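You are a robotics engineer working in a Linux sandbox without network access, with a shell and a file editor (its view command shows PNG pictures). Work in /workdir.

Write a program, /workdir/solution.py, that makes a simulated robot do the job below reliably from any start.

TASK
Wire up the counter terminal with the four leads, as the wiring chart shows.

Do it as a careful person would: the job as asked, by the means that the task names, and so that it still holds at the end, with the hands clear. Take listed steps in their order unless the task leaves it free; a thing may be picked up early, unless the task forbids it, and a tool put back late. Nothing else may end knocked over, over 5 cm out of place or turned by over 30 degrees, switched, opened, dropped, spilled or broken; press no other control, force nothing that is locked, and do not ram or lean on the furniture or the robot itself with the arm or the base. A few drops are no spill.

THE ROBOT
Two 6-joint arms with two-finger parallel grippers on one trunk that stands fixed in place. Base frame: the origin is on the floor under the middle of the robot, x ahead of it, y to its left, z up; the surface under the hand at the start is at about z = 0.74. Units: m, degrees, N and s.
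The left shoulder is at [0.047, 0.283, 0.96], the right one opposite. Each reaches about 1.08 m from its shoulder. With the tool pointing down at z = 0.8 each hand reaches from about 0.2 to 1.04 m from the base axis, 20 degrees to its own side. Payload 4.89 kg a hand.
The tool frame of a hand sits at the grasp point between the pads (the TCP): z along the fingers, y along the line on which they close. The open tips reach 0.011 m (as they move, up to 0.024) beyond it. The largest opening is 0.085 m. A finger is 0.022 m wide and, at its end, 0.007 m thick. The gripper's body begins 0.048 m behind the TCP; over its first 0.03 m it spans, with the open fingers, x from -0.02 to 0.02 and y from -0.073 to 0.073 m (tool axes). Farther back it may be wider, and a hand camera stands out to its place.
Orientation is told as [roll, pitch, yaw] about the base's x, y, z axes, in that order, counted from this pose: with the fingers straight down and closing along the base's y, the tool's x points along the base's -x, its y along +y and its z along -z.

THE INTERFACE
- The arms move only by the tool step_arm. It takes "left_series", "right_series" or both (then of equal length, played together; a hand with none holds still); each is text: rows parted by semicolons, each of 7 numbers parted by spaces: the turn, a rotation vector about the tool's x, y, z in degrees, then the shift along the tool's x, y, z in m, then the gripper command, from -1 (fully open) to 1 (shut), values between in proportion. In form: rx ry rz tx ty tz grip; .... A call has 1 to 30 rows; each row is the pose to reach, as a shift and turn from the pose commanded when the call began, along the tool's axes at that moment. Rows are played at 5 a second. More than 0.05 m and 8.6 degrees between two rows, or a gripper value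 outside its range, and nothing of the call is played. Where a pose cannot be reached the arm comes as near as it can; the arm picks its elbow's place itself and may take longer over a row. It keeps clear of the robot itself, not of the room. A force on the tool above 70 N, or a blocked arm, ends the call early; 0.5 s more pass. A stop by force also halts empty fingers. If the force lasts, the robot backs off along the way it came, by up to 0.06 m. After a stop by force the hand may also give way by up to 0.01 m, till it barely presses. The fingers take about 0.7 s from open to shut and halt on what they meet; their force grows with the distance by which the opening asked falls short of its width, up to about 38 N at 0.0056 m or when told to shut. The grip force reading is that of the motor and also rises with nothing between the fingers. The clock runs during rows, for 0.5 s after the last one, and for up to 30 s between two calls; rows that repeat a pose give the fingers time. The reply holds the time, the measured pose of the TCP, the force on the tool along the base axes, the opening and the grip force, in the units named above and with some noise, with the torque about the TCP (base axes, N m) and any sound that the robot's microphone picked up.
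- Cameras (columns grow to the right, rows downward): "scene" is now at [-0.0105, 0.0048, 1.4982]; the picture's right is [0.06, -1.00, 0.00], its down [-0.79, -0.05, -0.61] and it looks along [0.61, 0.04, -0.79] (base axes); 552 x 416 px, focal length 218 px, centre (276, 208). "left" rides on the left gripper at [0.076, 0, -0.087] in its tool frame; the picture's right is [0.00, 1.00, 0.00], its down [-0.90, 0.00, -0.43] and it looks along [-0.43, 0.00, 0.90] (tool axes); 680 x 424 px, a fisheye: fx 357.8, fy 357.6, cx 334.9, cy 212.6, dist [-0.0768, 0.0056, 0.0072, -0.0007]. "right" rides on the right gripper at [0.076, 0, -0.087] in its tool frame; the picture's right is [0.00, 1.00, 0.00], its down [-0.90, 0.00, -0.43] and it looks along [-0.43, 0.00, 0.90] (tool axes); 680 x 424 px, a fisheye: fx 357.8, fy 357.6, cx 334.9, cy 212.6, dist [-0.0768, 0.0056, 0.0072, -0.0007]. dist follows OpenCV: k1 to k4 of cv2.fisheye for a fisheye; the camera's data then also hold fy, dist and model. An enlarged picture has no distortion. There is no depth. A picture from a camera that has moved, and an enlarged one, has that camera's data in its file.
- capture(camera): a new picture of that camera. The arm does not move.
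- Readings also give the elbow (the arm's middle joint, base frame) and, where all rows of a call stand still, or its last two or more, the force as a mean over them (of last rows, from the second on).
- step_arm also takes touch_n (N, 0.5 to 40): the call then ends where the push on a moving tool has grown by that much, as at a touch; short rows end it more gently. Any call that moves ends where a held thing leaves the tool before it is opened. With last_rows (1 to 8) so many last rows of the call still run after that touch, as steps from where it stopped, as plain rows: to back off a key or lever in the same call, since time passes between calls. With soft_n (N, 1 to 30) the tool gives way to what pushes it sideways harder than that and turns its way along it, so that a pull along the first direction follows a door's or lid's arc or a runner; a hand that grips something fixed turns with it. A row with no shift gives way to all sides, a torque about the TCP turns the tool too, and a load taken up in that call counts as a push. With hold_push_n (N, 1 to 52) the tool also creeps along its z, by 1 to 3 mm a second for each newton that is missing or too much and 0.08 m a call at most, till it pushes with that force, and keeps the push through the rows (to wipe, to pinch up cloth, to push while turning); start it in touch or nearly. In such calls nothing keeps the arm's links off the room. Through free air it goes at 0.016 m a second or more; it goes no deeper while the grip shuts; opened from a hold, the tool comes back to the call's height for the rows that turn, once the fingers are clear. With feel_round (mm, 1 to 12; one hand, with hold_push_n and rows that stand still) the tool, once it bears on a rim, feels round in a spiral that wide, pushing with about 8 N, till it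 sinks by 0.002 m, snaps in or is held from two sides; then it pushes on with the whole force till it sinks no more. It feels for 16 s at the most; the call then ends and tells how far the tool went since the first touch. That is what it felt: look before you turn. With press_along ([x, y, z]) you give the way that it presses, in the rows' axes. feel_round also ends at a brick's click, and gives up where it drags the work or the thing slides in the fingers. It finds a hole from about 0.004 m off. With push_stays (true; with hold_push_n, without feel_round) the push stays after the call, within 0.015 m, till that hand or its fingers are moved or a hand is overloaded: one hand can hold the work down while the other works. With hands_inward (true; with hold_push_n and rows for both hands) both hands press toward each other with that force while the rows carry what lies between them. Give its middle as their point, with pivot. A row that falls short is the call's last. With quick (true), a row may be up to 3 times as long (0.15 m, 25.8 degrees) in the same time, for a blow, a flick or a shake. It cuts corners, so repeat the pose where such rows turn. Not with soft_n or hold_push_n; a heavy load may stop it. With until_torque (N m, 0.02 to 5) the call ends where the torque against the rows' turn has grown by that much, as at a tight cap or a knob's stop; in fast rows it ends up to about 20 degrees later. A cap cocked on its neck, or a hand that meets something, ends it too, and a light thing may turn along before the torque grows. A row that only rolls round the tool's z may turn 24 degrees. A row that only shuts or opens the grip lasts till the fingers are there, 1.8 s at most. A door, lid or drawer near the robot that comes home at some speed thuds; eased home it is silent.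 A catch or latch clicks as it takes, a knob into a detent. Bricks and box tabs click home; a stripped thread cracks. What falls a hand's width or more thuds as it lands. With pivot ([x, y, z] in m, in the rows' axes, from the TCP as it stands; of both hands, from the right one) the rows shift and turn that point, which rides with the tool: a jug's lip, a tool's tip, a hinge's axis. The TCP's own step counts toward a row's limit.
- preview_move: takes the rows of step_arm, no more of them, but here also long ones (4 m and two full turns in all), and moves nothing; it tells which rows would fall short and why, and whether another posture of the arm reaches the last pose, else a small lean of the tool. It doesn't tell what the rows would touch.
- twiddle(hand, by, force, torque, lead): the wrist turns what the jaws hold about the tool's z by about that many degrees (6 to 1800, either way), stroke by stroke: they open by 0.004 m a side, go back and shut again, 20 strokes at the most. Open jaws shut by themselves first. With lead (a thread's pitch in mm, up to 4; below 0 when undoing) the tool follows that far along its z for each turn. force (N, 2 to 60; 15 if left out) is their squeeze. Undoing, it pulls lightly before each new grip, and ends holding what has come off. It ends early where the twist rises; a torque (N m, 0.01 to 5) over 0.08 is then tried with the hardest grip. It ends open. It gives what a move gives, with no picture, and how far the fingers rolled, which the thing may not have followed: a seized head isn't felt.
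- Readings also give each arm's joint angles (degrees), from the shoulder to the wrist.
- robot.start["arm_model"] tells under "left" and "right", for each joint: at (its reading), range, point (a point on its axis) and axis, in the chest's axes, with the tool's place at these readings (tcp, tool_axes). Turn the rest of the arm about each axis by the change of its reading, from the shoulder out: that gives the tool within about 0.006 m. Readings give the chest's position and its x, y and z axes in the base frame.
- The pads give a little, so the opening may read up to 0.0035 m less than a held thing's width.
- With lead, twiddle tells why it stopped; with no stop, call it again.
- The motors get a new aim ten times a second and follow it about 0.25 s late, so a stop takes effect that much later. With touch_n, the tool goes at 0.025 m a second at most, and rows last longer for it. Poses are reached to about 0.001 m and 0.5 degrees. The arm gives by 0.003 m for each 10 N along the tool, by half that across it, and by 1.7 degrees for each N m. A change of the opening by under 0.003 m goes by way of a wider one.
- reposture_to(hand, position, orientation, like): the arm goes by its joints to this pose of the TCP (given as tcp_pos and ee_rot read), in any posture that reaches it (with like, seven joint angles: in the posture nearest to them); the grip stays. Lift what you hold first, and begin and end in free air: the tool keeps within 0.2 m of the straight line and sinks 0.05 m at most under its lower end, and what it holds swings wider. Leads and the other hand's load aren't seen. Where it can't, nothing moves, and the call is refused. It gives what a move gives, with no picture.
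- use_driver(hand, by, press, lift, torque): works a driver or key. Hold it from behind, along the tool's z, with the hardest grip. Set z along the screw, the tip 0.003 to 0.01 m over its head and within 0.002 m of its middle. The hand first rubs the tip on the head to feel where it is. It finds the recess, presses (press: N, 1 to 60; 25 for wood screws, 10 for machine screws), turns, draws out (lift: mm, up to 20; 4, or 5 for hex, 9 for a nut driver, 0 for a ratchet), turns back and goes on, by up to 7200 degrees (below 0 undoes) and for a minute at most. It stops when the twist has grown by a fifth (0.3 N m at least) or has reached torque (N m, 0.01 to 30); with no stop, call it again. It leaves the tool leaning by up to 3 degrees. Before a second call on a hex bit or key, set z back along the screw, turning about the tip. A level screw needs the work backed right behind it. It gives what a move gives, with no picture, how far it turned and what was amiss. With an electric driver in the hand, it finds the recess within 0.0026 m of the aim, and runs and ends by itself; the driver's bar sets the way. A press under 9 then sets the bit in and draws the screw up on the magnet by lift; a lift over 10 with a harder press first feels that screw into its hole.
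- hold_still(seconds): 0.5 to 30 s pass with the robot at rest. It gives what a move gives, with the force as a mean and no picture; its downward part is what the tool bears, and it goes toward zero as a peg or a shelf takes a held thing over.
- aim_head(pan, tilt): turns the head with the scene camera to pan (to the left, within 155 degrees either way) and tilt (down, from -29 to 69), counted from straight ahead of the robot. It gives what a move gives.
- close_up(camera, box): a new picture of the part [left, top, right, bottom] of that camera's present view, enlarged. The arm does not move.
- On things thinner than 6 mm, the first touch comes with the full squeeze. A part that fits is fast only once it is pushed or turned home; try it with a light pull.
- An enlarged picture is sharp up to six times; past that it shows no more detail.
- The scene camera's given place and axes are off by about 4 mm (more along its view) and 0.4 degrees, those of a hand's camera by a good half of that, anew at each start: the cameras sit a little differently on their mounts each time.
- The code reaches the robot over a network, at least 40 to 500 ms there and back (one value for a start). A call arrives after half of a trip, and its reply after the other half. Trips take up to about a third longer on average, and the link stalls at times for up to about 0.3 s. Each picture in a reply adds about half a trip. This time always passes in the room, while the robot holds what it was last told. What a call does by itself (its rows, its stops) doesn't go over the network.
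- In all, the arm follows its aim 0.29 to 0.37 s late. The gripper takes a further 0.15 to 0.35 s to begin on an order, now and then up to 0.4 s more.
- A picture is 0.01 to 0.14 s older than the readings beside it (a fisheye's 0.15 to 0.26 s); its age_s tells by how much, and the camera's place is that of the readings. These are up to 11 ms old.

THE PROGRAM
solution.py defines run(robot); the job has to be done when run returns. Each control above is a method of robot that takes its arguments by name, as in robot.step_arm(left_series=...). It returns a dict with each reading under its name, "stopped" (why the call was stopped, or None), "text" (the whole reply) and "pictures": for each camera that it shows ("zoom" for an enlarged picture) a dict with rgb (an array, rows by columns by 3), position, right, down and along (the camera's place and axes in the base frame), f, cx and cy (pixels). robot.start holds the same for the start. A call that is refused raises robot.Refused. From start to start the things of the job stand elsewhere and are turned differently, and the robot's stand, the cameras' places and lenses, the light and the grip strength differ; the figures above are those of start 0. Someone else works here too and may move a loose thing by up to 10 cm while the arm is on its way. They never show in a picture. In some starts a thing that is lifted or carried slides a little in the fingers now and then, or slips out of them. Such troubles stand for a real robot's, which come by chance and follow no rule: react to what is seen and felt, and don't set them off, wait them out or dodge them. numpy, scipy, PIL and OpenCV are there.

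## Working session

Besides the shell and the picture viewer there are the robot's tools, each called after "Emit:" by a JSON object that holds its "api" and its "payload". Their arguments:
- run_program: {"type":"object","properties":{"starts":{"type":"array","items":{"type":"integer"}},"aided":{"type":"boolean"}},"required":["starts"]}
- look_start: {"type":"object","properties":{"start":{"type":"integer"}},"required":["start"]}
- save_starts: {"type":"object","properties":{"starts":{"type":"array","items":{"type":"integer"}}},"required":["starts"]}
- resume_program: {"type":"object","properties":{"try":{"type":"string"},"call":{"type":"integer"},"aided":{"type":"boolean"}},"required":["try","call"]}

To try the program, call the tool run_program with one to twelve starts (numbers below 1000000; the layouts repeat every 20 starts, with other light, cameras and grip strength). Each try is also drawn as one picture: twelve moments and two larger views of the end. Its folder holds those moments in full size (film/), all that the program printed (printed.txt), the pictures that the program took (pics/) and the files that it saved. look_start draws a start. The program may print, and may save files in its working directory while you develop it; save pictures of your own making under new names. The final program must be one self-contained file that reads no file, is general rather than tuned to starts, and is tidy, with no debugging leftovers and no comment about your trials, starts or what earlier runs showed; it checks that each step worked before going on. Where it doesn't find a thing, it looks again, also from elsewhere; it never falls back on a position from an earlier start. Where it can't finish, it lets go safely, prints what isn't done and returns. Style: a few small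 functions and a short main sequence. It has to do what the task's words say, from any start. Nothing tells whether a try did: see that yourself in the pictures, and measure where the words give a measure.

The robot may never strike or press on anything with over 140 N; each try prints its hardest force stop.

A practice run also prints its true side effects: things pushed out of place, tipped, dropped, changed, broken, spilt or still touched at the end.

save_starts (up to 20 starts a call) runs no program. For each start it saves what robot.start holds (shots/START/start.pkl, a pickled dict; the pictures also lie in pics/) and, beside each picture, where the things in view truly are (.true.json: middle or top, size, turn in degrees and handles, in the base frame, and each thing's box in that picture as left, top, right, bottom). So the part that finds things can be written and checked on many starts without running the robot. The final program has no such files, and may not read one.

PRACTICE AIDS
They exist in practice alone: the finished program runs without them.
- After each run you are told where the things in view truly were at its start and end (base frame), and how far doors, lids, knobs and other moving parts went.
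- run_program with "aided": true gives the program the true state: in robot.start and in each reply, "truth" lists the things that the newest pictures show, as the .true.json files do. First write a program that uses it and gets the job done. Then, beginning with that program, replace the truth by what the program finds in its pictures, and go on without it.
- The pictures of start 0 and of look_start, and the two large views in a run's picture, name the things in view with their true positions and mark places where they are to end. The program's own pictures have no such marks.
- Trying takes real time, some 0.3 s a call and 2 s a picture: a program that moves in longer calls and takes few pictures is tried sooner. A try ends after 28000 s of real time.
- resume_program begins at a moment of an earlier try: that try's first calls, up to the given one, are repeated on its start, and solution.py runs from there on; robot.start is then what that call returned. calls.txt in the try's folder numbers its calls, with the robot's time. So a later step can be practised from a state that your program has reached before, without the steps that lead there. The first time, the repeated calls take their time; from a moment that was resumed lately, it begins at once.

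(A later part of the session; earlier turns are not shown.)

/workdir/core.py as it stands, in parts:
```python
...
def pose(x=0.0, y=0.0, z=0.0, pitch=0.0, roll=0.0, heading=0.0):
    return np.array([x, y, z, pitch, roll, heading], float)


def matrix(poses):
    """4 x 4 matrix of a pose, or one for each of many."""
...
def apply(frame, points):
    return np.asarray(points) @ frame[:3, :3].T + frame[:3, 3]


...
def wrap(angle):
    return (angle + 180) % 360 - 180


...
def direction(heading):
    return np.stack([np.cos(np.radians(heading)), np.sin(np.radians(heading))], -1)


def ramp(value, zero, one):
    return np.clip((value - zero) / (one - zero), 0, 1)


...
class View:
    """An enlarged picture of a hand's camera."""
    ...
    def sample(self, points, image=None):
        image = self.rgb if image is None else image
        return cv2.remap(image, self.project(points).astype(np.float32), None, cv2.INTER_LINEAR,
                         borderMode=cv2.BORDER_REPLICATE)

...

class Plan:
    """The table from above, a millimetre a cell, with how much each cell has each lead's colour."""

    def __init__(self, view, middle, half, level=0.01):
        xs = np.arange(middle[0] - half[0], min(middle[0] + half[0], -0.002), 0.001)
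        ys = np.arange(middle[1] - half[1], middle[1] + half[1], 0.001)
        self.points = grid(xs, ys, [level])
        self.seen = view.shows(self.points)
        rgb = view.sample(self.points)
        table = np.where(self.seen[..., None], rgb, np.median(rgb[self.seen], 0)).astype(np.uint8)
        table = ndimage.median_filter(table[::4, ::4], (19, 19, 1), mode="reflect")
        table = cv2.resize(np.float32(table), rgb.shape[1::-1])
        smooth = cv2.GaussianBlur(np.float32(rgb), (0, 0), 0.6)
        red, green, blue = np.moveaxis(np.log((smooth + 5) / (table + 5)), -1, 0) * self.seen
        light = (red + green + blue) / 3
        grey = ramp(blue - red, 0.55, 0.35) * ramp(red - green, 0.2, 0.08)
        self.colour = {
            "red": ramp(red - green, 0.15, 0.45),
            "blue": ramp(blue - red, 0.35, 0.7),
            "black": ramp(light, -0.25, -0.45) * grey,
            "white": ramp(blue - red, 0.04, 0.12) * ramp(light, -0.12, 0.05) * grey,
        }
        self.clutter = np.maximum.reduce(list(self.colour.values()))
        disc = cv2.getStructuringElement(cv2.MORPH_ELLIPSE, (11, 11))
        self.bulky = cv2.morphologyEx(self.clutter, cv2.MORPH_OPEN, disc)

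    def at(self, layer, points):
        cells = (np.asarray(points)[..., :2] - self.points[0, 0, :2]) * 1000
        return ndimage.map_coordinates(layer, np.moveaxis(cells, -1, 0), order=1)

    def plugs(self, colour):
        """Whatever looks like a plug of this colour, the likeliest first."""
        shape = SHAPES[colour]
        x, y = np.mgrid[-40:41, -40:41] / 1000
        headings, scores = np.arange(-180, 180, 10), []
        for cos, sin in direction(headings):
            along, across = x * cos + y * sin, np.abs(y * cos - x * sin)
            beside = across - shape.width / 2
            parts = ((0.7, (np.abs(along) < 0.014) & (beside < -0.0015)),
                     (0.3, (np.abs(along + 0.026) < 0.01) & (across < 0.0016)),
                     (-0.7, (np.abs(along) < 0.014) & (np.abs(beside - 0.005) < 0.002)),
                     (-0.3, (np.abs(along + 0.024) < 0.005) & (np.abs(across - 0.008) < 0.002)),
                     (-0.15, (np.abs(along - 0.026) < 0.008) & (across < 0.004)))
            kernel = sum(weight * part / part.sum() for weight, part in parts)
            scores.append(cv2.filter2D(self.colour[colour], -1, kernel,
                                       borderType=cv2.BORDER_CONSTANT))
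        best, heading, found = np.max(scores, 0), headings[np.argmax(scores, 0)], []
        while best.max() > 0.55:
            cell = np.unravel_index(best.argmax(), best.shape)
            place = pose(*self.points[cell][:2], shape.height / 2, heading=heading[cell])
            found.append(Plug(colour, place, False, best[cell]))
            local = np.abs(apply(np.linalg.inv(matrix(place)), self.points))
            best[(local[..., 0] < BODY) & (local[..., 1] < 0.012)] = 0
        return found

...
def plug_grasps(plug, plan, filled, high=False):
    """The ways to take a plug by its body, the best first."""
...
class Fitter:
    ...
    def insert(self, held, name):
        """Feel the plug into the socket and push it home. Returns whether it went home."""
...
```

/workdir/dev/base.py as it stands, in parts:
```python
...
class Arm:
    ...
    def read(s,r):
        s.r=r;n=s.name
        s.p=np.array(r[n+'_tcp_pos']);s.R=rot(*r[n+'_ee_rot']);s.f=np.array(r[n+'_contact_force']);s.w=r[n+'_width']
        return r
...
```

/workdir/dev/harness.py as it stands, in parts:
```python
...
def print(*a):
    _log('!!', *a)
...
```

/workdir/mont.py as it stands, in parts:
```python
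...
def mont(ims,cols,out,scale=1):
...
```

```bash
cd /workdir && sed -n 420,913p core.py
```

```text
                     (0.3, (np.abs(along + 0.026) < 0.01) & (across < 0.0016)),
                     (-0.7, (np.abs(along) < 0.014) & (np.abs(beside - 0.005) < 0.002)),
                     (-0.3, (np.abs(along + 0.024) < 0.005) & (np.abs(across - 0.008) < 0.002)),
                     (-0.15, (np.abs(along - 0.026) < 0.008) & (across < 0.004)))
            kernel = sum(weight * part / part.sum() for weight, part in parts)
            scores.append(cv2.filter2D(self.colour[colour], -1, kernel,
                                       borderType=cv2.BORDER_CONSTANT))
        best, heading, found = np.max(scores, 0), headings[np.argmax(scores, 0)], []
        while best.max() > 0.55:
            cell = np.unravel_index(best.argmax(), best.shape)
            place = pose(*self.points[cell][:2], shape.height / 2, heading=heading[cell])
            found.append(Plug(colour, place, False, best[cell]))
            local = np.abs(apply(np.linalg.inv(matrix(place)), self.points))
            best[(local[..., 0] < BODY) & (local[..., 1] < 0.012)] = 0
        return found

    def trace(self, plug, length=0.3, step=0.005):
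        """Points of the plug's cable, from its boot on."""
        heading = np.array([plug.pose[5] + 180])
        paths = (plug.pose[:2] + (BODY / 2 + BOOT) * direction(heading))[:, None]
        score, bends = np.zeros(1), np.arange(-24, 25, 4)
        for _ in range(int(length / step)):
            onward = heading[:, None] + bends
            ends = paths[:, -1:] + step * direction(onward)
            total = score[:, None] + self.at(self.colour[plug.colour], ends) - (bends / 40) ** 2
            kept = np.unravel_index(np.argsort(-total, None)[:300], total.shape)
            paths = np.concatenate([paths[kept[0]], ends[kept][:, None]], 1)
            heading, score = onward[kept], total[kept]
        return paths[0]

    def room(self, points):
        """How far these points are from any lead, or from what was not seen."""
        free = np.pad((self.seen & (self.clutter < 0.5))[1:-1, 1:-1], 1)
        return self.at(ndimage.distance_transform_edt(free), points) / 1000


def shape_of(plug):
    shape = SHAPES[plug.colour]
    if plug.on_side:
        return shape._replace(width=shape.height, height=shape.width,
                              tip_width=shape.tip_height, tip_height=shape.tip_width)
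    return shape


def outline(shape, eye):
    """Points on a plug's outline as it is seen from `eye`, with their normals, in its own frame."""
    body = np.array([BODY, shape.width, shape.height]) / 2
    tip = np.array([shape.tip - 0.001, shape.tip_width, shape.tip_height]) / 2
    axes, points, normals = np.eye(3), [], []
    for middle, half, rounding in ((0 * axes[0], body, shape.rounding),
                                   ((body[0] + tip[0]) * axes[0], tip, shape.rounding - 0.001)):
        for axis, first, second in product(range(3), (-1, 1), (-1, 1)):
            faces = np.array([first * axes[axis - 1], second * axes[axis - 2]])
            edge = middle + faces.sum(0) * (half - rounding)
            facing = faces @ (eye - edge)
            if facing.prod() < 0 and (half is body or faces[:, 0].min() == 0):
                normal = np.abs(facing[::-1]) @ faces / np.linalg.norm(facing)
                count = int((half[axis] - rounding) / 0.0006) + 2
                for along in np.linspace(-1, 1, count) * (half[axis] - rounding):
                    points.append(edge + along * axes[axis] + rounding * normal)
                    normals.append(normal)
    sideways = np.cross(axes[0], eye) / np.hypot(*eye[1:])
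    for share, side in product(np.linspace(0.15, 0.9, 6), (-1, 1)):
        radius = 0.0038 - 0.0012 * share
        points.append(-(body[0] + share * BOOT) * axes[0] + side * radius * sideways)
        normals.append(side * sideways)
    points, normals = np.array(points), np.array(normals)
    rays = (eye - points) / np.linalg.norm(eye - points, axis=1, keepdims=True)
    sight = points + 0.0005 * normals + np.arange(0, 0.04, 0.001)[:, None, None] * rays
    off_body = np.linalg.norm(np.maximum(np.abs(sight) - body + shape.rounding, 0), axis=-1)
    visible = off_body.min(0) > shape.rounding
    return points[visible], normals[visible]


def fit_plug(views, plug, spread):
    """Move the plug by about `spread` until its outline lies on the edges in these pictures."""
    mixing = np.array([[0.33, 0.33, 0.33], [-1.5, 0, 1.5], [1, -1, 0]], np.float32)
    images = [np.log(cv2.GaussianBlur(np.float32(view.rgb), (0, 0), 1) + 8) @ mixing.T
              for view in views]

    def contrast(poses, gap):
        frames, total = matrix(poses), []
        for view, image in zip(views, images):
            points, normals = outline(shape_of(plug), apply(np.linalg.inv(frames[0]), view.eye))
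            inner, outer = (view.sample((points + side * normals) @ frames[:, :3, :3].mT
                                        + frames[:, None, :3, 3], image) for side in (-gap, gap))
            total.append(np.log1p(np.linalg.norm(inner - outer, axis=-1) / 0.1))
        return np.hstack(total).mean(1)

    random = np.random.default_rng(0)
    steps = np.vstack([np.zeros(6), random.normal(size=(2000, 6))])
    for gap in np.geomspace(0.0015, 0.0004, 10):
        score = contrast(plug.pose + steps * spread, gap) - 0.004 * (steps ** 2).sum(1)
        elite = steps[np.argsort(-score)[:40]]
        steps = np.vstack([elite[:5], random.multivariate_normal(
            elite[:10].mean(0), 1.3 * np.cov(elite.T), 500)])
    best = plug.pose + steps[0] * spread
    shifted = best + random.normal(size=(200, 6)) * pose(0.004, 0.004, 0.004, heading=10)
    score = contrast(np.vstack([best, shifted]), 0.0006)
    return plug._replace(pose=best, score=score[0] - np.median(score))


def inspect(arm, plug):
    """Look at a plug from straight above. Returns it as it lies now, its plan and the picture."""
    eye = [min(plug.pose[0] - 0.01, -0.05), plug.pose[1], 0.23]
    view = arm.look_from(eye, plug.pose[:3], 21, pitch=8)
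    plan = Plan(view, plug.pose, (0.1, 0.1))
    found = plan.plugs(plug.colour)
    if not found:
        raise Trouble(f"the {plug.colour} plug is no longer where it was")
    plug = min(found, key=lambda other: np.linalg.norm(other.pose[:2] - plug.pose[:2]))
    fits = []
    for on_side in (False,) if plug.colour == "black" else (False, True):
        guess = plug._replace(on_side=on_side, pose=plug.pose.copy())
        guess.pose[2] = shape_of(guess).height / 2
        fits.append(fit_plug([view], guess, pose(0.002, 0.002, 0.001, heading=6)))
    return max(fits, key=lambda fit: fit.score), plan, view


# ---------------------------------------------------------------- room for the hand

def hand_points(opening):
    """Points on the outside of the gripper and its camera."""
    inner = opening / 2
    reach = FINGERTIP - 0.013 * (opening / OPEN) ** 2.7
    finger = np.array([[0.011, inner, -reach], [0.011, inner + 0.007, -reach],
                       [0.011, inner + 0.013, 0.006 - reach], [0.011, inner + 0.014, 0.012],
                       [0.02, inner + 0.015, 0.015], [0.014, inner + 0.034, 0.022],
                       [0.014, 0.064 + opening / 10, 0.072], [0.027, 0.036, 0.102],
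                       [0.027, 0.036, 0.16]])
    line = np.vstack([np.linspace(start, end, 6) for start, end in zip(finger, finger[1:])])
    sides = [line * [x, y, 1] for x, y in product((-1, 0, 1), (-1, 1))]
    fittings = grid([-0.098, -0.08, -0.063, 0.035, 0.055], [-0.021, 0, 0.021], [0.084, 0.116])
    return np.vstack(sides + [fittings.reshape(-1, 3)])


def is_clear(hand, opening, filled):
    """Whether a hand in this pose keeps off the devices and the plugs that are in."""
    x, y, z = apply(matrix(hand), hand_points(opening)).T
    hit = (x > -0.003) & (z < np.where(np.abs(y) < 0.28, 0.082, 0.092)) | (x > 0.015) & (z < 0.2)
    for name in filled:
        hit |= (x > -0.06) & (np.abs(y - SOCKETS[name].y) < 0.014) & (z < SOCKET_Z + 0.012)
    return not hit.any()


def lowered(point, opening, floor, pitch, roll, heading):
    """The hand's pose that has the point between its pads and the fingertips `floor` high."""
    turn = matrix(pose(0, 0, 0, pitch, roll, heading))
    height = floor - apply(turn, hand_points(opening))[:, 2].min()
    return placed([0, 0, (point[2] - height) / turn[2, 2]], point, pitch, roll, heading)


def finger_ways(point, heading, inner, opening):
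    """Points of the table that each of the two fingers covers as it closes."""
    patch = grid(np.linspace(-0.013, 0.013, 14), np.arange(inner, opening / 2 + 0.009, 0.001), [0])
    frame = matrix(pose(*point[:2], heading=heading))
    return apply(frame, [patch.reshape(-1, 3) * [1, side, 1] for side in (-1, 1)])


def plug_grasps(plug, plan, filled, high=False):
    """The ways to take a plug by its body, the best first."""
    shape, grasps = shape_of(plug), []
    point = apply(matrix(plug.pose), [-0.002, 0, 0])
    ground = max(point[2] - shape.height / 2 - 0.001, 0)
    for skew, roll in product((0, -12, 12, -24, 24), (0, -8, 8, -15, 15)):
        opening = (shape.width / np.cos(np.radians(skew)) + PAD * np.tan(np.radians(abs(skew)))
                   + shape.height * np.sin(np.radians(abs(roll))) + (0.005 if roll else 0.008))
        heading = wrap(plug.pose[5] + skew)
        ways = finger_ways(point, heading, opening / 2 - 0.0005, opening)
        if plan.at(plan.bulky, ways).mean(1).max() > 0.12:
            continue
        crowded = plan.at(plan.clutter, ways).mean(1) > 0.04
        floor = ground + 0.0012 + (CABLE - 0.0005) * (high or crowded.any())
        for pitch in (LEAN, -30, -10, 0):
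            hand = lowered(point, opening, floor, pitch, roll, heading)
            if is_clear(hand, opening, filled) and not (roll and floor > 0.003):
                liked = 0 if plug.on_side else LEAN
                cost = abs(skew) / 12 + abs(roll) / 4 + abs(pitch - liked) / 8 + 2 * crowded.sum()
                grasps.append(Grasp(hand, opening, cost))
    return sorted(grasps, key=lambda grasp: grasp.cost)


def cable_grasps(path, plan, colour, filled):
    """The ways to pinch a cable, the best first."""
    grasps = []
    for index in range(3, len(path) - 2, 2):
        if plan.at(plan.colour[colour], path[index - 2:index + 3]).min() < 0.3:
            continue
        point = np.r_[path[index], CABLE / 2]
        for skew, back in product((0, -20, 20), (0, 180)):
            heading = wrap(bearing(path[index - 1] - path[index + 1]) + skew + back)
            opening = 0.022 + PAD * np.tan(np.radians(abs(skew)))
            ways = finger_ways(point, heading, 0.002, opening).reshape(-1, 3)[:, :2]
            own = np.linalg.norm(ways[:, None] - path[max(index - 6, 0):index + 7], axis=-1).min(1)
            crowding = plan.at(plan.clutter, ways[own > 0.006]).mean()
            for pitch in (0, -12):
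                hand = lowered(point, opening, 0.0, pitch, 0, heading)
                if abs(heading) < 130 and is_clear(hand, opening, filled):
                    cost = index / 10 + abs(skew) / 20 + abs(pitch) / 20 + 100 * crowding
                    grasps.append(Grasp(hand, opening, cost + abs(heading) / 180))
    return sorted(grasps, key=lambda grasp: grasp.cost)


def first_in_reach(arm, grasps):
    for grasp in grasps[:8]:
        for turn in (0, -360 * np.sign(grasp.pose[5])):
            hand = grasp.pose + pose(heading=turn)
            if abs(hand[5]) < 215 and arm.reaches(hand + pose(z=0.12), hand):
                return grasp._replace(pose=hand)
    return None


# ---------------------------------------------------------------- wiring

def seat(name):
    """The pose of a plug that is home in this socket."""
    return pose(-BODY / 2, SOCKETS[name].y, SOCKET_Z)


class Fitter:
    """Plugs in the two leads on one arm's side."""

    def __init__(self, arm, filled):
        self.arm = arm
        self.filled = filled  # the sockets that have their plug, shared by both sides
        self.colours = LEADS_OF_HAND[arm.side]
        self.failures = dict.fromkeys(self.colours, 0)

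    def open_sockets(self, colour):
        return [name for name in CHART[colour] if name not in self.filled]

    def loose_plugs(self, view, plan, colour):
        """The plugs of this colour in the plan that are not in a socket."""
        def is_loose(plug):
            share = (view.eye[2] - SOCKET_Z) / (view.eye[2] - plug.pose[2])
            raised = view.eye + share * (plug.pose[:3] - view.eye)
            return all(np.linalg.norm(raised - seat(name)[:3] + [0.008, 0, 0]) > 0.022
                       for name in self.filled if SOCKETS[name].colour == colour)

        return list(filter(is_loose, plan.plugs(colour)))[:len(self.open_sockets(colour))]

    def search(self, colours):
        """Look over the table, from one place after another, until loose plugs are in view."""
        places = [(-0.14, 0.19), (-0.33, 0.19), (-0.14, -0.05), (-0.14, 0.4), (-0.33, -0.05),
                  (-0.33, 0.42)]
        first = min(self.failures[colour] for colour in colours) // 3 % len(places)
        for x, y in places[first:] + places[:first]:
            middle = [x - 0.04, y * self.arm.sign, 0]
            view = self.arm.look_from([x, middle[1], 0.4], middle, 36, pitch=10)
            plan = Plan(view, middle, (0.3, 0.32), 0.006)
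            plugs = [plug for colour in colours for plug in self.loose_plugs(view, plan, colour)]
            if plugs:
                return plugs, plan
        for colour in colours:
            self.failures[colour] += 3
        raise Trouble(f"no loose {' or '.join(colours)} plug was found")

    def choose(self, plugs, plan):
        """The plug to work on next, and its socket."""
        def urgency(plug):
            grasps = plug_grasps(plug, plan, self.filled)
            walled_in = not grasps and plug.pose[0] > -0.08
            started = len(self.open_sockets(plug.colour)) == 1
            return (not walled_in, not started, self.colours.index(plug.colour), not grasps,
                    -abs(SOCKETS[socket_for(plug)].y))

        def socket_for(plug):
            sockets = self.open_sockets(plug.colour)
            for other in plugs:
                if other.colour == plug.colour and other is not plug:
                    ahead = bearing(direction(plug.pose[5]) + direction(other.pose[5]))
                    return sockets[int(wrap(bearing(plug.pose - other.pose) - ahead) < 0)]
            return min(sockets, key=lambda name: abs(SOCKETS[name].y - plug.pose[1]))

        plug = min(plugs, key=urgency)
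        return plug, socket_for(plug)

    def slack(self, colour, points):
        """How much cable is to spare when the lead's free end is at these points."""
        ends = [seat(name)[:2] - [0.05, 0] for name in CHART[colour] if name in self.filled]
        if not ends:
            return np.full(len(points), np.inf)
        return CABLE_LENGTH - np.linalg.norm(points[:, :2] - ends[0], axis=1)

    def descend(self, grasp):
        """From above the grasp, down around the thing. Returns how far above it the hand ended."""
        self.arm.move(grasp.pose + pose(z=0.022), step=0.01)
        self.arm.move(grasp.pose, step=0.002, touch_n=3)
        return self.arm.error(grasp.pose)[2]

    def draw_out(self, plug, plan):
        """Pull a plug that the fingers cannot get around into the open, by its cable."""
        arm, path = self.arm, plan.trace(plug)
        grasp = first_in_reach(arm, cable_grasps(path, plan, plug.colour, self.filled))
        if grasp is None:
            raise Trouble(f"there is no room to take the {plug.colour} lead")
        tail = 0.005 * np.linalg.norm(path - grasp.pose[:2], axis=1).argmin()
        pulls = direction(np.arange(0, 360, 10))
        spots = plug.pose[:2] + max(0.08, plug.pose[0] + 0.14) * pulls
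        ends = spots + (tail + BODY) * pulls
        merit = (np.minimum(plan.room(spots), 0.03) + np.minimum(-0.12 - spots[:, 0], 0)
                 - 0.15 * np.linalg.norm(ends - grasp.pose[:2], axis=1)
                 + 3 * np.minimum(self.slack(plug.colour, ends) - tail - 0.03, 0)
                 - 3 * np.maximum(np.abs(ends - [-0.28, 0]) - [0.17, 0.45], 0).sum(1))
        end = ends[merit.argmax()]
        turn = wrap(bearing(plug.pose[:2] - end) - bearing(plug.pose - grasp.pose))
        goal = np.r_[end, grasp.pose[2:5], np.clip(grasp.pose[5] + turn, -120, 120)]
        arm.travel(grasp.pose + pose(z=0.05), grasp.opening)
        if self.descend(grasp._replace(pose=grasp.pose - pose(z=0.001))) > 0.004:
            raise Trouble(f"something lies beside the {plug.colour} cable")
        arm.grip(0.0)
        if not 0.001 < arm.width < 1.6 * CABLE:
            raise Trouble(f"the fingers missed the {plug.colour} cable")
        lift = pose(z=0.018)
        arm.move(grasp.pose + lift, grasp.pose + lift - pose(x=0.01), step=0.01)
        if not arm.move(goal + lift, step=0.005, touch_n=4):
            arm.move(goal + pose(z=0.005), step=0.005, touch_n=3)
        self.let_go()

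    def pick(self, plug, grasp, view):
        """Take the plug by its body and lift it. Returns it with its pose in the hand."""
        arm = self.arm
        arm.travel(grasp.pose + pose(z=0.055), grasp.opening)
        arm.trim(grasp.pose + pose(z=0.055))
        close = arm.look(plug.pose[:3], 16)
        again = fit_plug([close], plug, pose(0.0015, 0.0015, 0.0015, 2, 0, 2))
        if again.score < 0.4 * plug.score:
            raise Trouble(f"the {plug.colour} plug has moved")
        plug = fit_plug([view, close], plug, pose(0.001, 0.001, 0.002, 4, 4, 1))
        if self.descend(grasp) > 0.004:
            raise Trouble(f"something lies beside the {plug.colour} plug")
        arm.grip(0.0)
        if not 0.009 < arm.width < SHAPES[plug.colour].width + 0.0028:
            raise Trouble(f"the fingers did not close on the {plug.colour} plug alone")
        held = pose_of(np.linalg.inv(arm.hand) @ matrix(plug.pose)) * [1, 0, 1, 1, 0, 0]
        arm.move(arm.aim + pose(z=0.04), step=0.01)
        return plug._replace(pose=held)

    def carry(self, goal):
        """Take the held plug to the goal, by a way that keeps off the plugs that are in."""
        arm = self.arm
        height = max(goal[2], arm.aim[2])
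        start = np.r_[min(arm.aim[0], -0.11), arm.aim[1], height, arm.aim[3:]]
        arm.move(start, np.r_[goal[:2], height, goal[3:]], goal, step=0.02, settle=3)

    def lay_down(self, held, name, plan):
        """Put the held plug on a free spot, facing the devices; tip it over if it is on its side."""
        arm = self.arm
        spots = grid(np.arange(-0.26, -0.115, 0.01), np.arange(-0.42, 0.42, 0.01), [0.0])
        spots = spots.reshape(-1, 3)
        merit = (np.minimum(plan.room(spots), 0.045) - 0.05 * np.abs(spots[:, 1] - SOCKETS[name].y)
                 - 0.1 * np.linalg.norm(spots[:, :2] - arm.aim[:2], axis=1)
                 + np.minimum(self.slack(held.colour, spots - [0.06, 0, 0]) - 0.1, 0))
        spot = spots[merit.argmax()] + [0, 0, 0.006]
        pitch, roll = np.clip(-held.pose[3], -35, 10), arm.aim[4]
        if held.on_side:
            roll = -48 * arm.sign
        goal = lowered(spot, arm.width + 0.008, 0.002, pitch, roll, 0)
        self.carry(goal + pose(z=0.025))
        arm.move(goal, step=0.003, touch_n=3)
        self.let_go()

    def let_go(self):
        """Open a little and draw the fingers out along their own length."""
        arm = self.arm
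        if arm.opening == 0:
            arm.grip(max(arm.width + 0.008, 0.016))
        arm.move(pose_of(matrix(arm.aim) @ matrix(pose(z=0.04))) * [1, 1, 1, 0, 0, 0]
                 + arm.aim * [0, 0, 0, 1, 1, 1], step=0.008)

    def measure_held(self, held):
        """See how the plug sits between the fingers now."""
        view = self.arm.look(apply(self.arm.hand, held.pose[:3]), 12)
        view.hand, view.eye = np.eye(4), view.lens[:3, 3]
        return fit_plug([view], held, pose(0.003, 0.0003, 0.002, pitch=6))

    def offer(self, held, name, gap):
        """The hand's pose that has the held plug's tip `gap` before the socket."""
        plug = seat(name) - pose(x=SHAPES[held.colour].tip + gap)
        return pose_of(matrix(plug) @ np.linalg.inv(matrix(held.pose)))

    def can_insert(self, held, name):
        """Whether the plug is held flat and so that the hand has room when it is home."""
        shape = SHAPES[held.colour]
        home = self.offer(held, name, -shape.tip)
        return (not held.on_side and -0.003 < self.arm.width - shape.width < 0.0008
                and -40 < home[3] and is_clear(home, shape.width + 0.008, self.filled))

    def insert(self, held, name):
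        """Feel the plug into the socket and push it home. Returns whether it went home."""
        arm, tip = self.arm, SHAPES[held.colour].tip
        ready = self.offer(held, name, 0.007)
        arm.move(self.offer(held, name, 0.02), step=0.015)
        if not arm.move(ready, step=0.004, touch_n=4):
            arm.trim(ready)
            arm.move(self.offer(held, name, -tip), step=0.001, touch_n=3)
        home = self.offer(held, name, -tip)
        if arm.error(home)[0] > -tip - 0.006:
            forward = [float(value) for value in arm.hand[0, :3] * [-1, 1, -1]]
            heard = arm.reply["text"]
            arm.play([arm.aim] * 3, hold_push_n=20, feel_round=5, press_along=forward)
            snapped = "snap" in heard + arm.reply["text"]
            if arm.error(home)[0] > (-0.005 if snapped else -0.002):
                return True
        arm.move(arm.aim - pose(x=0.03), step=0.004)
        return False

    def is_home(self, name):
        """Look from above whether the right plug sits in this socket, up to its shoulder."""
        place = seat(name)
        view = self.arm.look_from([-0.07, place[1], 0.25], place[:3], 12, pitch=0)
        plug = Plug(SOCKETS[name].colour, place, False, 0)
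        plug = fit_plug([view], plug, pose(0.003, 0.0005, 0.0005, 1, 0, 1.5))
        return plug.score > 0.25 and abs(plug.pose[0] - place[0]) < 0.002

    def fit(self, plug, name, plan):
        """Plug it in, or else bring it into a better place for that."""
        arm, failures = self.arm, self.failures[plug.colour]
        plug, near, view = inspect(arm, plug)
        grasp = first_in_reach(arm, plug_grasps(plug, near, self.filled, high=failures % 4 == 2))
        if grasp is None or failures % 4 == 3:
            return self.draw_out(plug, plan)
        held = self.pick(plug, grasp, view)
        for _ in range(2):
            if not self.can_insert(held, name):
                break
            self.carry(self.offer(held, name, 0.1))
            held = self.measure_held(held)
            if self.can_insert(held, name) and self.insert(held, name):
                self.let_go()
                if not self.is_home(name):
                    raise Trouble(f"the plug did not stay in {name}")
                self.filled.add(name)
                self.failures[plug.colour] = -1
                return None
        return self.lay_down(held, name, plan)

    def recover(self):
        """Set down whatever the hand still holds and get clear of the table."""
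        arm = self.arm
        try:
            if arm.opening == 0 and arm.width > 0.001 and arm.aim[2] > 0.04:
                away = np.r_[min(arm.aim[0], -0.11), arm.aim[1:]]
                arm.move(away, step=0.005, touch_n=15)
                arm.move(np.r_[arm.aim[:2], 0.028, arm.aim[3:]], step=0.004, touch_n=3)
        except Trouble as trouble:
            print(trouble)
        if arm.aim[2] < TRAVEL_Z:
            self.let_go()

    def wire(self):
        """Plug in all loose plugs of this side, changing leads where one gives trouble."""
        while True:
            wanted = [colour for colour in self.colours
                      if self.open_sockets(colour) and self.failures[colour] < 12]
            if not wanted:
                return
            fewest = min(self.failures[colour] // 4 for colour in wanted)
            wanted = [colour for colour in wanted if self.failures[colour] // 4 == fewest]
            colour = wanted[0]
            try:
                plugs, plan = self.search(wanted)
                plug, name = self.choose(plugs, plan)
                colour = plug.colour
                self.fit(plug, name, plan)
            except Trouble as trouble:
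                print(trouble)
                self.recover()
            self.failures[colour] += 1

    def check(self):
        """Look again at this side's plugs, which a later step may have pulled on."""
        for colour in self.colours:
            for name in self.filled.intersection(CHART[colour]):
                if not self.is_home(name):
                    self.filled.remove(name)


def run(robot):
    arms = [Arm(robot, side) for side in LEADS_OF_HAND]
    wanted, filled = {name for pair in CHART.values() for name in pair}, set()
    fitters = [Fitter(arm, filled) for arm in arms]
    try:
        survey(arms)
        for _ in range(3):
            for step, fitter in product((Fitter.wire, Fitter.check), fitters):
                step(fitter)
                fitter.arm.park()
            if filled == wanted:
                break
    except (Trouble, robot.Refused) as trouble:
        print(trouble)
    for name in sorted(wanted - filled):
        print(f"Not done: the {SOCKETS[name].colour} lead is not in {name}.")
```

```bash
cd /workdir && cat dev/harness.py; cat dev/t1.py; cat build.py; cat mont.py; cat dev/cam.py; ls runs runs/010_start1 survey
```

```text
# ======================================================= debug harness (not part of the program)
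import pickle as _pk, time as _time, traceback as _tb
np.set_printoptions(precision=1, suppress=True, linewidth=200)
_LOG = open('log.txt', 'w'); _V = []; _S = {'t': 0, 'n': 0, 'truth': [], 'frame': np.eye(4), 'tag': ''}
def _f(p):
    p = np.array(p, float); p[:3] *= 1000
    return '[' + ' '.join('%.1f' % v for v in p) + ']'
def _log(*a):
    _LOG.write('%4d %5.0f ' % (_S['n'], _S['t']) + ' '.join(str(x) for x in a) + '\n'); _LOG.flush()
_print = print
def print(*a):
    _log('!!', *a)
class _Spy:
    def __init__(s, r): s._r = r; s.start = r.start; s.Refused = r.Refused
    def __getattr__(s, k):
        def call(**kw):
            r = getattr(s._r, k)(**kw); _S['n'] += 1; _S['t'] = r.get('time_s', _S['t'])
            if k in ('close_up', 'capture'): _S['truth'] = r.get('truth') or []
            if k == 'step_arm':
                ex = [l[:90] for l in r['text'].split('\n') if not l.startswith(('left', 'right', 'chest', 'head', 'time'))]
                side = 'left' if 'left_series' in kw else 'right'
                F = r[side + '_contact_force']
                if ex or np.linalg.norm(F) > 4:
                    _log('   .', [e.replace('the force on the tool changed by as much as was asked', 'touch').split(';')[0] for e in ex], F, _f(apply(_S['frame'], r[side + '_tcp_pos'])), r[side + '_width'])
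            if k == 'preview_move' and 'fall short' in r['text']: _log('   preview', r['text'][:150])
            return r
        return call
def _true(colour):
    out = []
    for t in _S['truth']:
        if colour in t['name'] and 'plug' in t['name']:
            M = matrix(pose(*t['centre'], pitch=90 - t['tilt'], heading=t['yaw'] + 90)) @ matrix(pose(x=0.027 - t['size'][2] / 2))
            out.append((_S['frame'] @ M, t['foot_top_z'][1] - t['foot_top_z'][0]))
    return out
def _wrap(owner, name, after=None, before=None):
    fn = getattr(owner, name) if owner else globals()[name]
    def w(*a, **k):
        old = _S['tag']
        if name not in ('look', 'fit_plug'): _S['tag'] = name
        if before: before(*a, **k)
        try: r = fn(*a, **k)
        finally: _S['tag'] = old
        if after: after(r, *a, **k)
        return r
    if owner: setattr(owner, name, w)
    else: globals()[name] = w
def _look(v, arm, *a):
    v.id = len(_V); _S['arm'] = arm
    _V.append(dict(tag=_S['tag'], call=_S['n'], png=cv2.imencode('.png', v.rgb)[1], f=v.focal, c=v.centre, hand=v.hand, lens=v.lens, truth=_S['truth'], frame=_S['frame'], width=arm.width, side=arm.side, fits=[]))
def _survey(r, arms):
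    _S['frame'] = arms[0].frame
    _log('row', _f(pose_of(np.linalg.inv(arms[0].frame))), [_f(np.r_[apply(a.mount, CAMERA) - CAMERA, pose_of(a.mount)[3:] * 10]) for a in arms])
def _fit(r, views, plug, spread, *a, **k):
    T = _true(plug.colour); s = ''
    if _S['tag'] == 'measure_held': T = [(np.linalg.inv(_S['arm'].hand) @ M, h) for M, h in T]
    tp = None
    if T:
        M, h = min(T, key=lambda t: np.linalg.norm(t[0][:3, 3] - r.pose[:3])); tp = pose_of(M); e = r.pose - tp; e[3:] = wrap(e[3:])
        s = 'err ' + _f(e) + ' h%.0f' % (h * 1000)
    _V[views[-1].id]['fits'].append(dict(views=[v.id for v in views], plug=tuple(plug), spread=spread, out=tuple(r), true=tp))
    _log('  fit', _S['tag'], [v.id for v in views], plug.colour, 'SIDE' if r.on_side else '', _f(r.pose), 'moved', _f((r.pose - plug.pose)[:4]), 'sc %.2f' % r.score, s)
_wrap(Arm, 'look', _look); _wrap(None, 'survey', _survey); _wrap(None, 'fit_plug', _fit); _wrap(None, 'inspect')
_wrap(None, 'first_in_reach', lambda r, arm, g: _log('  grasp', len(g), r and (_f(r.pose), round(float(r.opening), 3), round(float(r.cost), 1))))
_wrap(Fitter, 'search', lambda r, *a: _log('search', len(_V) - 1, [(p.colour, _f(p.pose[[0, 1, 2, 5]]), round(float(p.score), 2)) for p in r[0]]))
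_wrap(Fitter, 'choose', lambda r, *a: _log('CHOOSE', r[0].colour, _f(r[0].pose), r[1], a[0].failures))
_wrap(Fitter, 'pick', lambda r, s, *a: _log('  picked', _f(r.pose), 'w', s.arm.width, s.arm.reply[s.arm.side + '_grip_force']))
_wrap(Fitter, 'insert', lambda r, s, held, name: _log('  insert', name, r, _f(s.arm.error(s.offer(held, name, -SHAPES[held.colour].tip)))))
_wrap(Fitter, 'is_home', lambda r, s, name: _log('  home', name, r))
_wrap(Arm, 'grip', lambda r, s, o: o == 0 and _log('  shut', s.width, _f(pose_of(s.hand))))
for _n in ('draw_out', 'lay_down', 'recover'):
    _wrap(Fitter, _n, before=lambda *a, _n=_n, **k: _log('  ' + _n.upper()), after=lambda r, s, *a, **k: _log('   ended at', _f(s.arm.aim)))
_wrap(Fitter, 'measure_held')
_run = run
def run(robot):
    spy = _Spy(robot); t = _time.time(); c = _time.process_time()
    try: _run(spy)
    except Exception: _log(_tb.format_exc()); _print('CRASH', _tb.format_exc()[-400:])
    spy.capture(camera='scene')
    ok = sum(any(np.linalg.norm(M[:3, 3] - seat(n)[:3]) < 0.003 for M, h in _true(col)) for col in CHART for n in CHART[col])
    _log('RESULT', ok if _S['truth'] else '?', 'real %.0f cpu %.0f' % (_time.time() - t, _time.process_time() - c))
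    _pk.dump(_V, open('views.pkl', 'wb'))
import sys; sys.path.insert(0,'.')
from core import *
import core,pickle,json,time
from dev.rows import ROWS
np.set_printoptions(precision=3,suppress=True,linewidth=200)
def mk(pic,hand,frame=np.eye(4)):
    g=np.eye(4);g[:3]=np.stack([pic[k] for k in("right","down","along","position")],1)
    return View(pic,frame@hand,np.linalg.inv(hand)@g)
for n in range(20):
    S=pickle.load(open(f'survey/{n}.pkl','rb'))
    F=np.linalg.inv(matrix(pose(*ROWS[n],0.74)))
    if n<3:
        t=time.time();v=mk(S['z_left3'],np.eye(4));r=find_row(v);s=sight_sockets(v,r);print(r,len(s),adjust(r,[s,[]])[0],time.time()-t)
    T={}
    for c in('scene','left','right'):
        for t in json.load(open(f'shots/{n}/pics/000_{c}.true.json'))['things']:
            if 'plug' in t['name']:T[tuple(t['centre'])]=t
    o=[]
    for h,sg in(('left',1),('right',-1)):
        v=mk(S['topz_'+h],matrix(pose(0.58,sg*0.17,1.05,pitch=10)),F)
        P=Plan(v,[-0.2,sg*0.17-ROWS[n][1]],(0.3,0.32),0.006)
        for c in LEADS_OF_HAND[h]:
            for p in P.plugs(c):
                t=min([t for t in T.values() if c in t['name']],key=lambda t:np.linalg.norm(apply(F,t['centre'])-p.pose[:3]))
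                o.append('%s %.2f %.0f/%.0f g%d'%(c[:3],p.score,1000*np.linalg.norm(apply(F,t['centre'])-p.pose[:3]),wrap(t['yaw']+90-p.pose[5]),len(plug_grasps(p,P,set()))))
    print(n,' | '.join(o))
t=time.time();print(fit_plug([v],p,pose(0.002,0.002,0.001,heading=6)),time.time()-t)
t=time.time();path=P.trace(p);print(path[::10],len(cable_grasps(path,P,p.colour,set())),time.time()-t)
open('solution.py','w').write(open('core.py').read()+open('dev/harness.py').read())
import sys,cv2,numpy as np
def mont(ims,cols,out,scale=1):
    ims=[cv2.imread(i) if isinstance(i,str) else i for i in ims]
    h=max(i.shape[0] for i in ims);w=max(i.shape[1] for i in ims)
    rows=(len(ims)+cols-1)//cols
    M=np.zeros((rows*h,cols*w,3),np.uint8)
    for k,i in enumerate(ims):
        if i.ndim==2: i=cv2.cvtColor(i,cv2.COLOR_GRAY2BGR)
        M[k//cols*h:k//cols*h+i.shape[0],k%cols*w:k%cols*w+i.shape[1]]=i
    if scale!=1: M=cv2.resize(M,None,fx=scale,fy=scale,interpolation=cv2.INTER_AREA if scale<1 else cv2.INTER_CUBIC)
    cv2.imwrite(out,M)
if __name__=='__main__':
    mont(sys.argv[4:],int(sys.argv[2]),sys.argv[1],float(sys.argv[3]))
import numpy as np, cv2
def project(pic,P):
    d=np.asarray(P,float)-pic['position']
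    x,y,z=d@pic['right'],d@pic['down'],d@pic['along']
    if pic.get('model')=='fisheye':
        r=np.hypot(x,y)+1e-12; t=np.arctan2(r,z); k=pic['dist']
        s=t*(1+k[0]*t**2+k[1]*t**4+k[2]*t**6+k[3]*t**8)/r
    else: s=1/np.maximum(z,1e-6)
    return np.stack([pic['cx']+pic['f']*x*s-0.5,pic['cy']+pic.get('fy',pic['f'])*y*s-0.5],-1)
def ray(pic,uv):
    uv=np.asarray(uv,float)
    x=(uv[...,0]+0.5-pic['cx'])/pic['f'];y=(uv[...,1]+0.5-pic['cy'])/pic['f']
    d=x[...,None]*pic['right']+y[...,None]*pic['down']+pic['along']
    return d/np.linalg.norm(d,axis=-1,keepdims=True)
def sample(pic,P):
    uv=project(pic,P).astype(np.float32)
    return cv2.remap(pic['rgb'],uv[...,0],uv[...,1],cv2.INTER_LINEAR)
def plane(o,a,b,na,nb):
    return np.asarray(o)+np.arange(na)[None,:,None]*np.asarray(a)+np.arange(nb)[:,None,None]*np.asarray(b)
runs:
002_start1
003_start0
003_start1
003_start2
003_start3
003_start4
003_start5
003_start6
003_start7
003_start8
003_start9
004_start10
004_start11
004_start12
004_start13
004_start14
004_start15
004_start16
004_start17
004_start18
004_start19
005_start1
006_start1
007_start1
008_start0
009_start0
009_start10
010_start1

runs/010_start1:
calls.txt
film
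film.png
pics
printed.txt
saved.pkl
solution.py

survey:
0.pkl
1.pkl
10.pkl
11.pkl
12.pkl
13.pkl
14.pkl
15.pkl
16.pkl
17.pkl
18.pkl
19.pkl
2.pkl
3.pkl
4.pkl
5.pkl
6.pkl
7.pkl
8.pkl
9.pkl
```

View /workdir/start0/pics/000_scene.png

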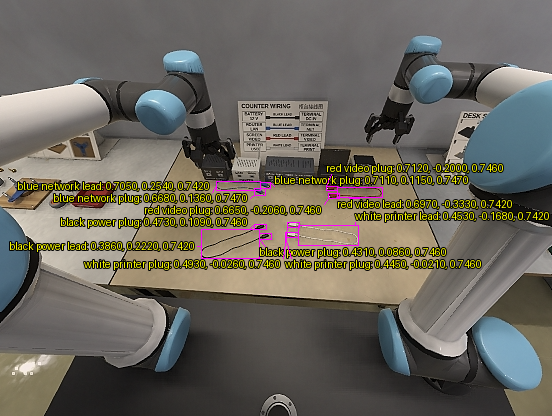

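```bash
cd /workdir && cat > dev/t2.py <<'E'
import sys; sys.path.insert(0,'.')
from core import *
import core,pickle,json,time
from dev.rows import ROWS
from mont import mont
def mk(pic,hand,frame=np.eye(4)):
    g=np.eye(4);g[:3]=np.stack([pic[k] for k in("right","down","along","position")],1)
    return View(pic,frame@hand,np.linalg.inv(hand)@g)
ims=[]
for n in (1,2,5):
    S=pickle.load(open(f'survey/{n}.pkl','rb'))
    F=np.linalg.inv(matrix(pose(*ROWS[n],0.74)))
    for h,sg in(('left',1),('right',-1)):
        v=mk(S['topz_'+h],matrix(pose(0.58,sg*0.17,1.05,pitch=10)),F)
        P=Plan(v,[-0.2,sg*0.17-ROWS[n][1]],(0.2,0.22),0.006)
        ims+=[v.sample(P.points)[...,::-1],np.uint8(255*np.stack([P.colour['white'],P.colour['black'],P.colour['red']+P.colour['blue']],-1).clip(0,1))]
mont(ims,4,'v/a.png',0.9)
E
python3 dev/t2.py
```

```text
(no output)
```

View /workdir/v/a.png

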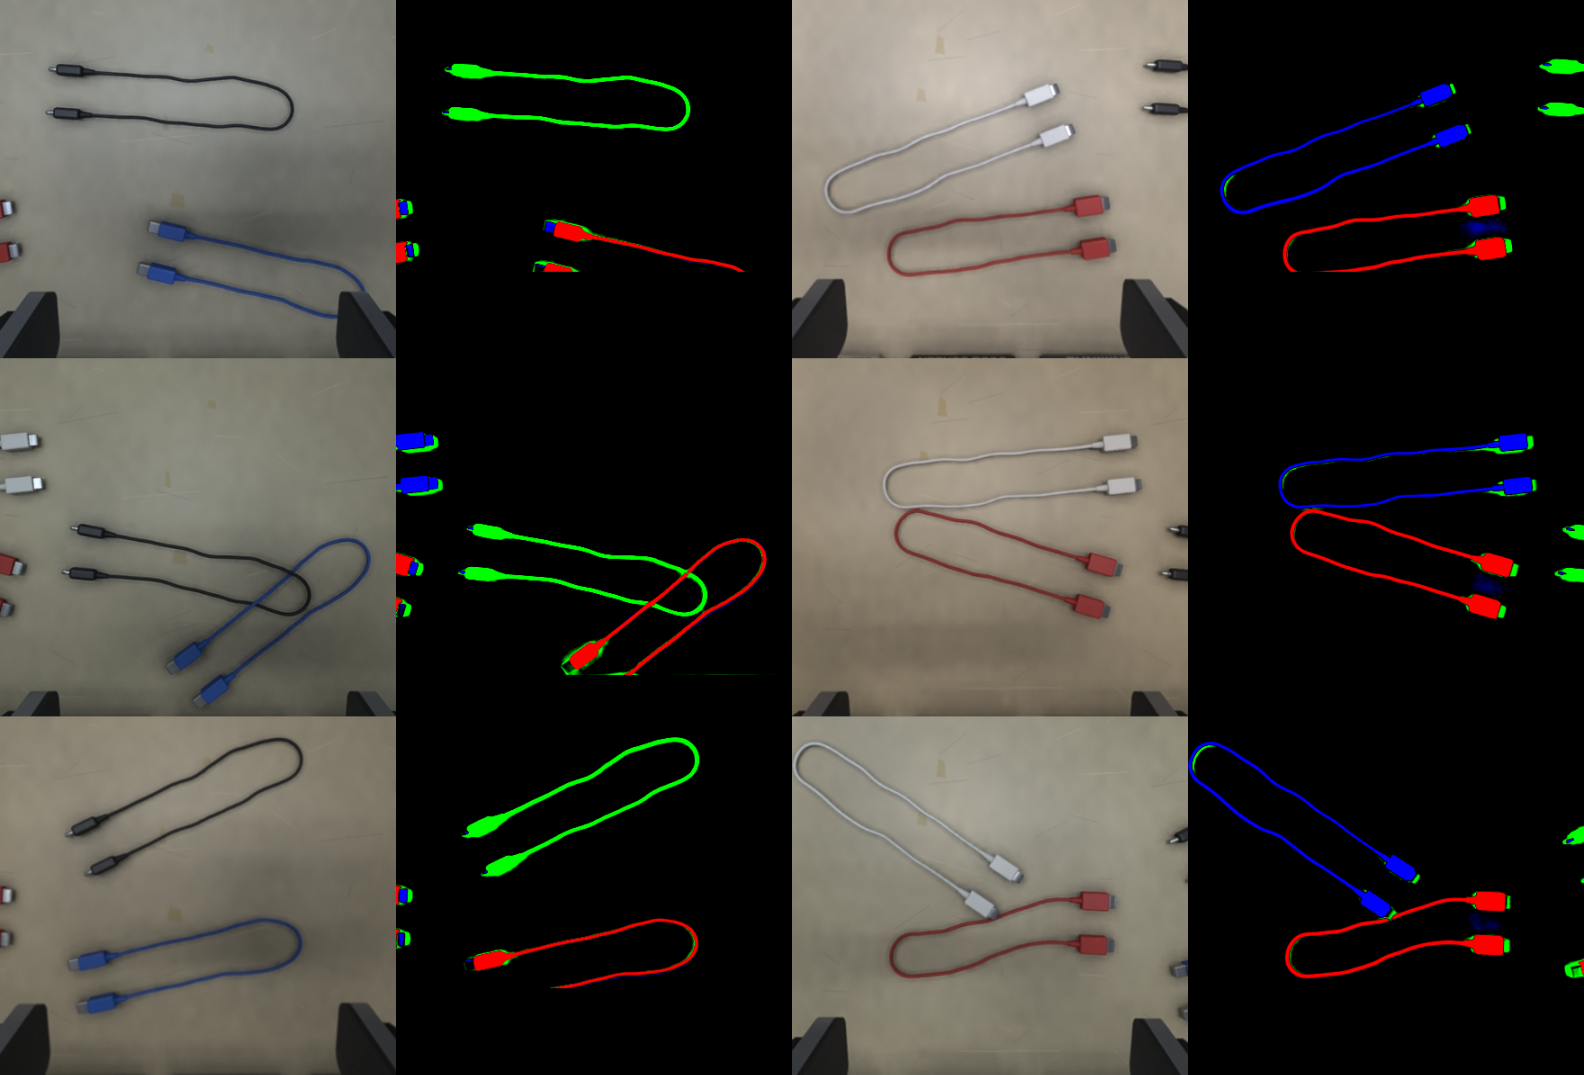

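```bash
cd /workdir && python3 - <<'E'
s=open('core.py').read()
old=s[s.index("        rgb = view.sample(self.points)\n        table ="):s.index("    def at(self, layer, points):")]
new='''        smooth = cv2.GaussianBlur(np.float32(view.sample(self.points)), (0, 0), 0.6)
        tones = np.log(smooth + 5) @ np.float32([[1 / 3] * 3, [1, -1, 0], [-1, 0, 1]]).T
        tones[~self.seen] = np.median(tones[self.seen], 0)
        table = ndimage.median_filter(tones[::4, ::4], (19, 19, 1), mode="reflect")
        tones -= cv2.resize(table, tones.shape[1::-1])
        light, red, blue = np.moveaxis(tones, -1, 0) * self.seen
        grey = ramp(blue, 0.55, 0.35) * ramp(red, 0.2, 0.08)
        self.colour = {
            "red": ramp(red, 0.15, 0.45),
            "blue": ramp(blue, 0.35, 0.7),
            "black": ramp(light, -0.25, -0.45) * grey,
            "white": ramp(blue, 0.04, 0.12) * ramp(light, -0.12, 0.05) * grey,
        }
        self.clutter = np.maximum.reduce(list(self.colour.values()))
        self.bulky = without_cables(self.clutter)

'''
s=s.replace(old,new)
s=s.replace('''class Plan:
    """The table from above''','''def without_cables(layer):
    disc = cv2.getStructuringElement(cv2.MORPH_ELLIPSE, (9, 9))
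    return cv2.morphologyEx(cv2.medianBlur(np.float32(layer), 5), cv2.MORPH_OPEN, disc)


class Plan:
    """The table from above''')
old=s[s.index("        headings, scores = np.arange(-180, 180, 10), []"):s.index("        best, heading, found = np.max")]
new='''        layer, headings, scores = self.colour[colour], np.arange(-180, 180, 10), []
        for cos, sin in direction(headings):
            along, across = x * cos + y * sin, np.abs(y * cos - x * sin)
            beside = across - shape.width / 2
            parts = ((0.7, (np.abs(along) < 0.014) & (beside < -0.0015) & (across > 0.0025)),
                     (0.3, (np.abs(along + 0.026) < 0.01) & (across < 0.0016)),
                     (-0.7, (np.abs(along) < 0.014) & (np.abs(beside - 0.005) < 0.002)),
                     (-0.3, (np.abs(along + 0.024) < 0.005) & (np.abs(across - 0.008) < 0.002)),
                     (-0.15, (np.abs(along - 0.026) < 0.008) & (across < 0.004)))
            kernel = sum(weight * part / part.sum() for weight, part in parts)
            scores.append(cv2.filter2D(layer, -1, kernel, borderType=cv2.BORDER_CONSTANT))
        scores = np.array(scores) * ramp(without_cables(layer), 0.1, 0.4)
'''
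s=s.replace(old,new)
open('core.py','w').write(s)
t=open('dev/t1.py').read()
t=t.replace("    if n<3:\n","    if 0:\n")
t=t.replace("o.append('%s %.2f %.0f/%.0f g%d'%(c[:3],p.score,1000*np.linalg.norm(apply(F,t['centre'])-p.pose[:3]),wrap(t['yaw']+90-p.pose[5]),len(plug_grasps(p,P,set()))))",
"d=1000*np.linalg.norm(apply(F,t['centre'])-p.pose[:3]);g=plug_grasps(p,P,set())\n                if d>9 or p.score<0.85 or not g or g[0].cost>0:o.append('%s %.2f d%.0f x%.0f g%s'%(c[:3],p.score,d,p.pose[0]*1000,g and round(g[0].cost,1)))")
t=t[:t.index("t=time.time();print(fit_plug")]
open('dev/t1.py','w').write(t)
E
python3 dev/t1.py; python3 build.py
```

```text
0 blu 0.94 d2 x-61 g4.2 | bla 0.63 d28 x-309 g0.0 | bla 0.55 d28 x-267 g0.0 | red 0.98 d2 x-66 g1.0 | whi 0.94 d2 x-284 g1.0
1 blu 1.00 d3 x-142 g1.0
2 blu 1.00 d3 x-68 g1.0 | whi 0.98 d4 x-308 g1.0
3 
4 blu 0.79 d7 x-53 g0.0 | bla 0.57 d30 x-190 g0.0 | bla 0.56 d29 x-151 g0.0
5 bla 0.63 d24 x-291 g0.0 | whi 0.94 d7 x-191 g2.0
6 red 0.98 d1 x-142 g1.0 | whi 0.97 d4 x-107 g1.0
7 blu 1.00 d4 x-89 g1.0 | bla 0.68 d28 x-250 g0.0 | bla 0.63 d30 x-209 g0.0
8 
9 red 1.00 d3 x-72 g1.0
10 bla 0.59 d29 x-237 g0.0
11 blu 0.95 d2 x-156 g1.0 | bla 0.63 d86 x-164 g[] | bla 0.63 d53 x-162 g1.0
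12 blu 1.00 d1 x-60 g1.0
13 
14 blu 1.00 d3 x-69 g2.2 | bla 0.59 d31 x-268 g0.0
15 blu 0.72 d1 x-155 g0.0
16 bla 0.64 d27 x-237 g0.0 | bla 0.62 d28 x-193 g0.0 | whi 0.99 d2 x-63 g2.0 | whi 0.70 d3 x-110 g0.0
17 blu 0.96 d7 x-83 g1.0 | blu 0.64 d12 x-53 g0.0 | whi 0.93 d3 x-132 g1.0
18 blu 0.98 d5 x-100 g1.0 | blu 0.89 d5 x-55 g3.0
19 red 0.70 d7 x-58 g3.0
```

```bash
cd /workdir && sed -i 's/best\[(local\[..., 0\] < BODY) \& (local\[..., 1\] < 0.012)\] = 0/best[(local[..., 0] < BODY + BOOT) \& (local[..., 1] < 0.011)] = 0/' core.py && grep -n "BODY + BOOT" core.py && python3 build.py
```

```text
436:            best[(local[..., 0] < BODY + BOOT) & (local[..., 1] < 0.011)] = 0
```

Emit:
{"api": "run_program", "payload": {"starts": [1], "aided": true}}

```text
start 1: the program ran to its end; ended at 593 s after 286 calls; force stops 0; side effects: none; picture: runs/011_start1/film.png
truly, at the start (base frame, m): black power lead middle [0.49, 0.168, 0.742]; black power plug middle [0.456, 0.029, 0.746], turned 176.0 degrees; black power plug middle [0.504, 0.026, 0.746], turned 176.0 degrees; blue network lead middle [0.69, 0.264, 0.742]; blue network plug middle [0.635, 0.141, 0.747], turned 166.0 degrees; blue network plug middle [0.681, 0.13, 0.747], turned 166.0 degrees; red video lead middle [0.656, -0.187, 0.742]; red video plug middle [0.612, -0.062, 0.746], turned 9.0 degrees; red video plug middle [0.66, -0.054, 0.746], turned 9.0 degrees; white printer lead middle [0.565, -0.245, 0.742]; white printer plug middle [0.49, -0.117, 0.746], turned 21.0 degrees; white printer plug middle [0.535, -0.1, 0.746], turned 21.0 degrees
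truly, at the end (base frame, m): black power lead middle [0.637, 0.208, 0.76]; black power plug middle [0.764, 0.088, 0.781], turned -90.0 degrees; black power plug middle [0.764, 0.327, 0.78], turned -90.0 degrees; blue network lead middle [0.642, 0.141, 0.757]; blue network plug middle [0.765, 0.044, 0.779], turned -90.0 degrees; blue network plug middle [0.765, 0.235, 0.779], turned -90.0 degrees; red video lead middle [0.643, -0.099, 0.76]; red video plug middle [0.763, 0.0, 0.78], turned -90.0 degrees; red video plug middle [0.763, -0.2, 0.781], turned -91.0 degrees; white printer lead middle [0.631, -0.212, 0.758]; white printer plug middle [0.763, -0.088, 0.779], turned -90.0 degrees; white printer plug middle [0.762, -0.335, 0.781], turned -91.0 degrees
```

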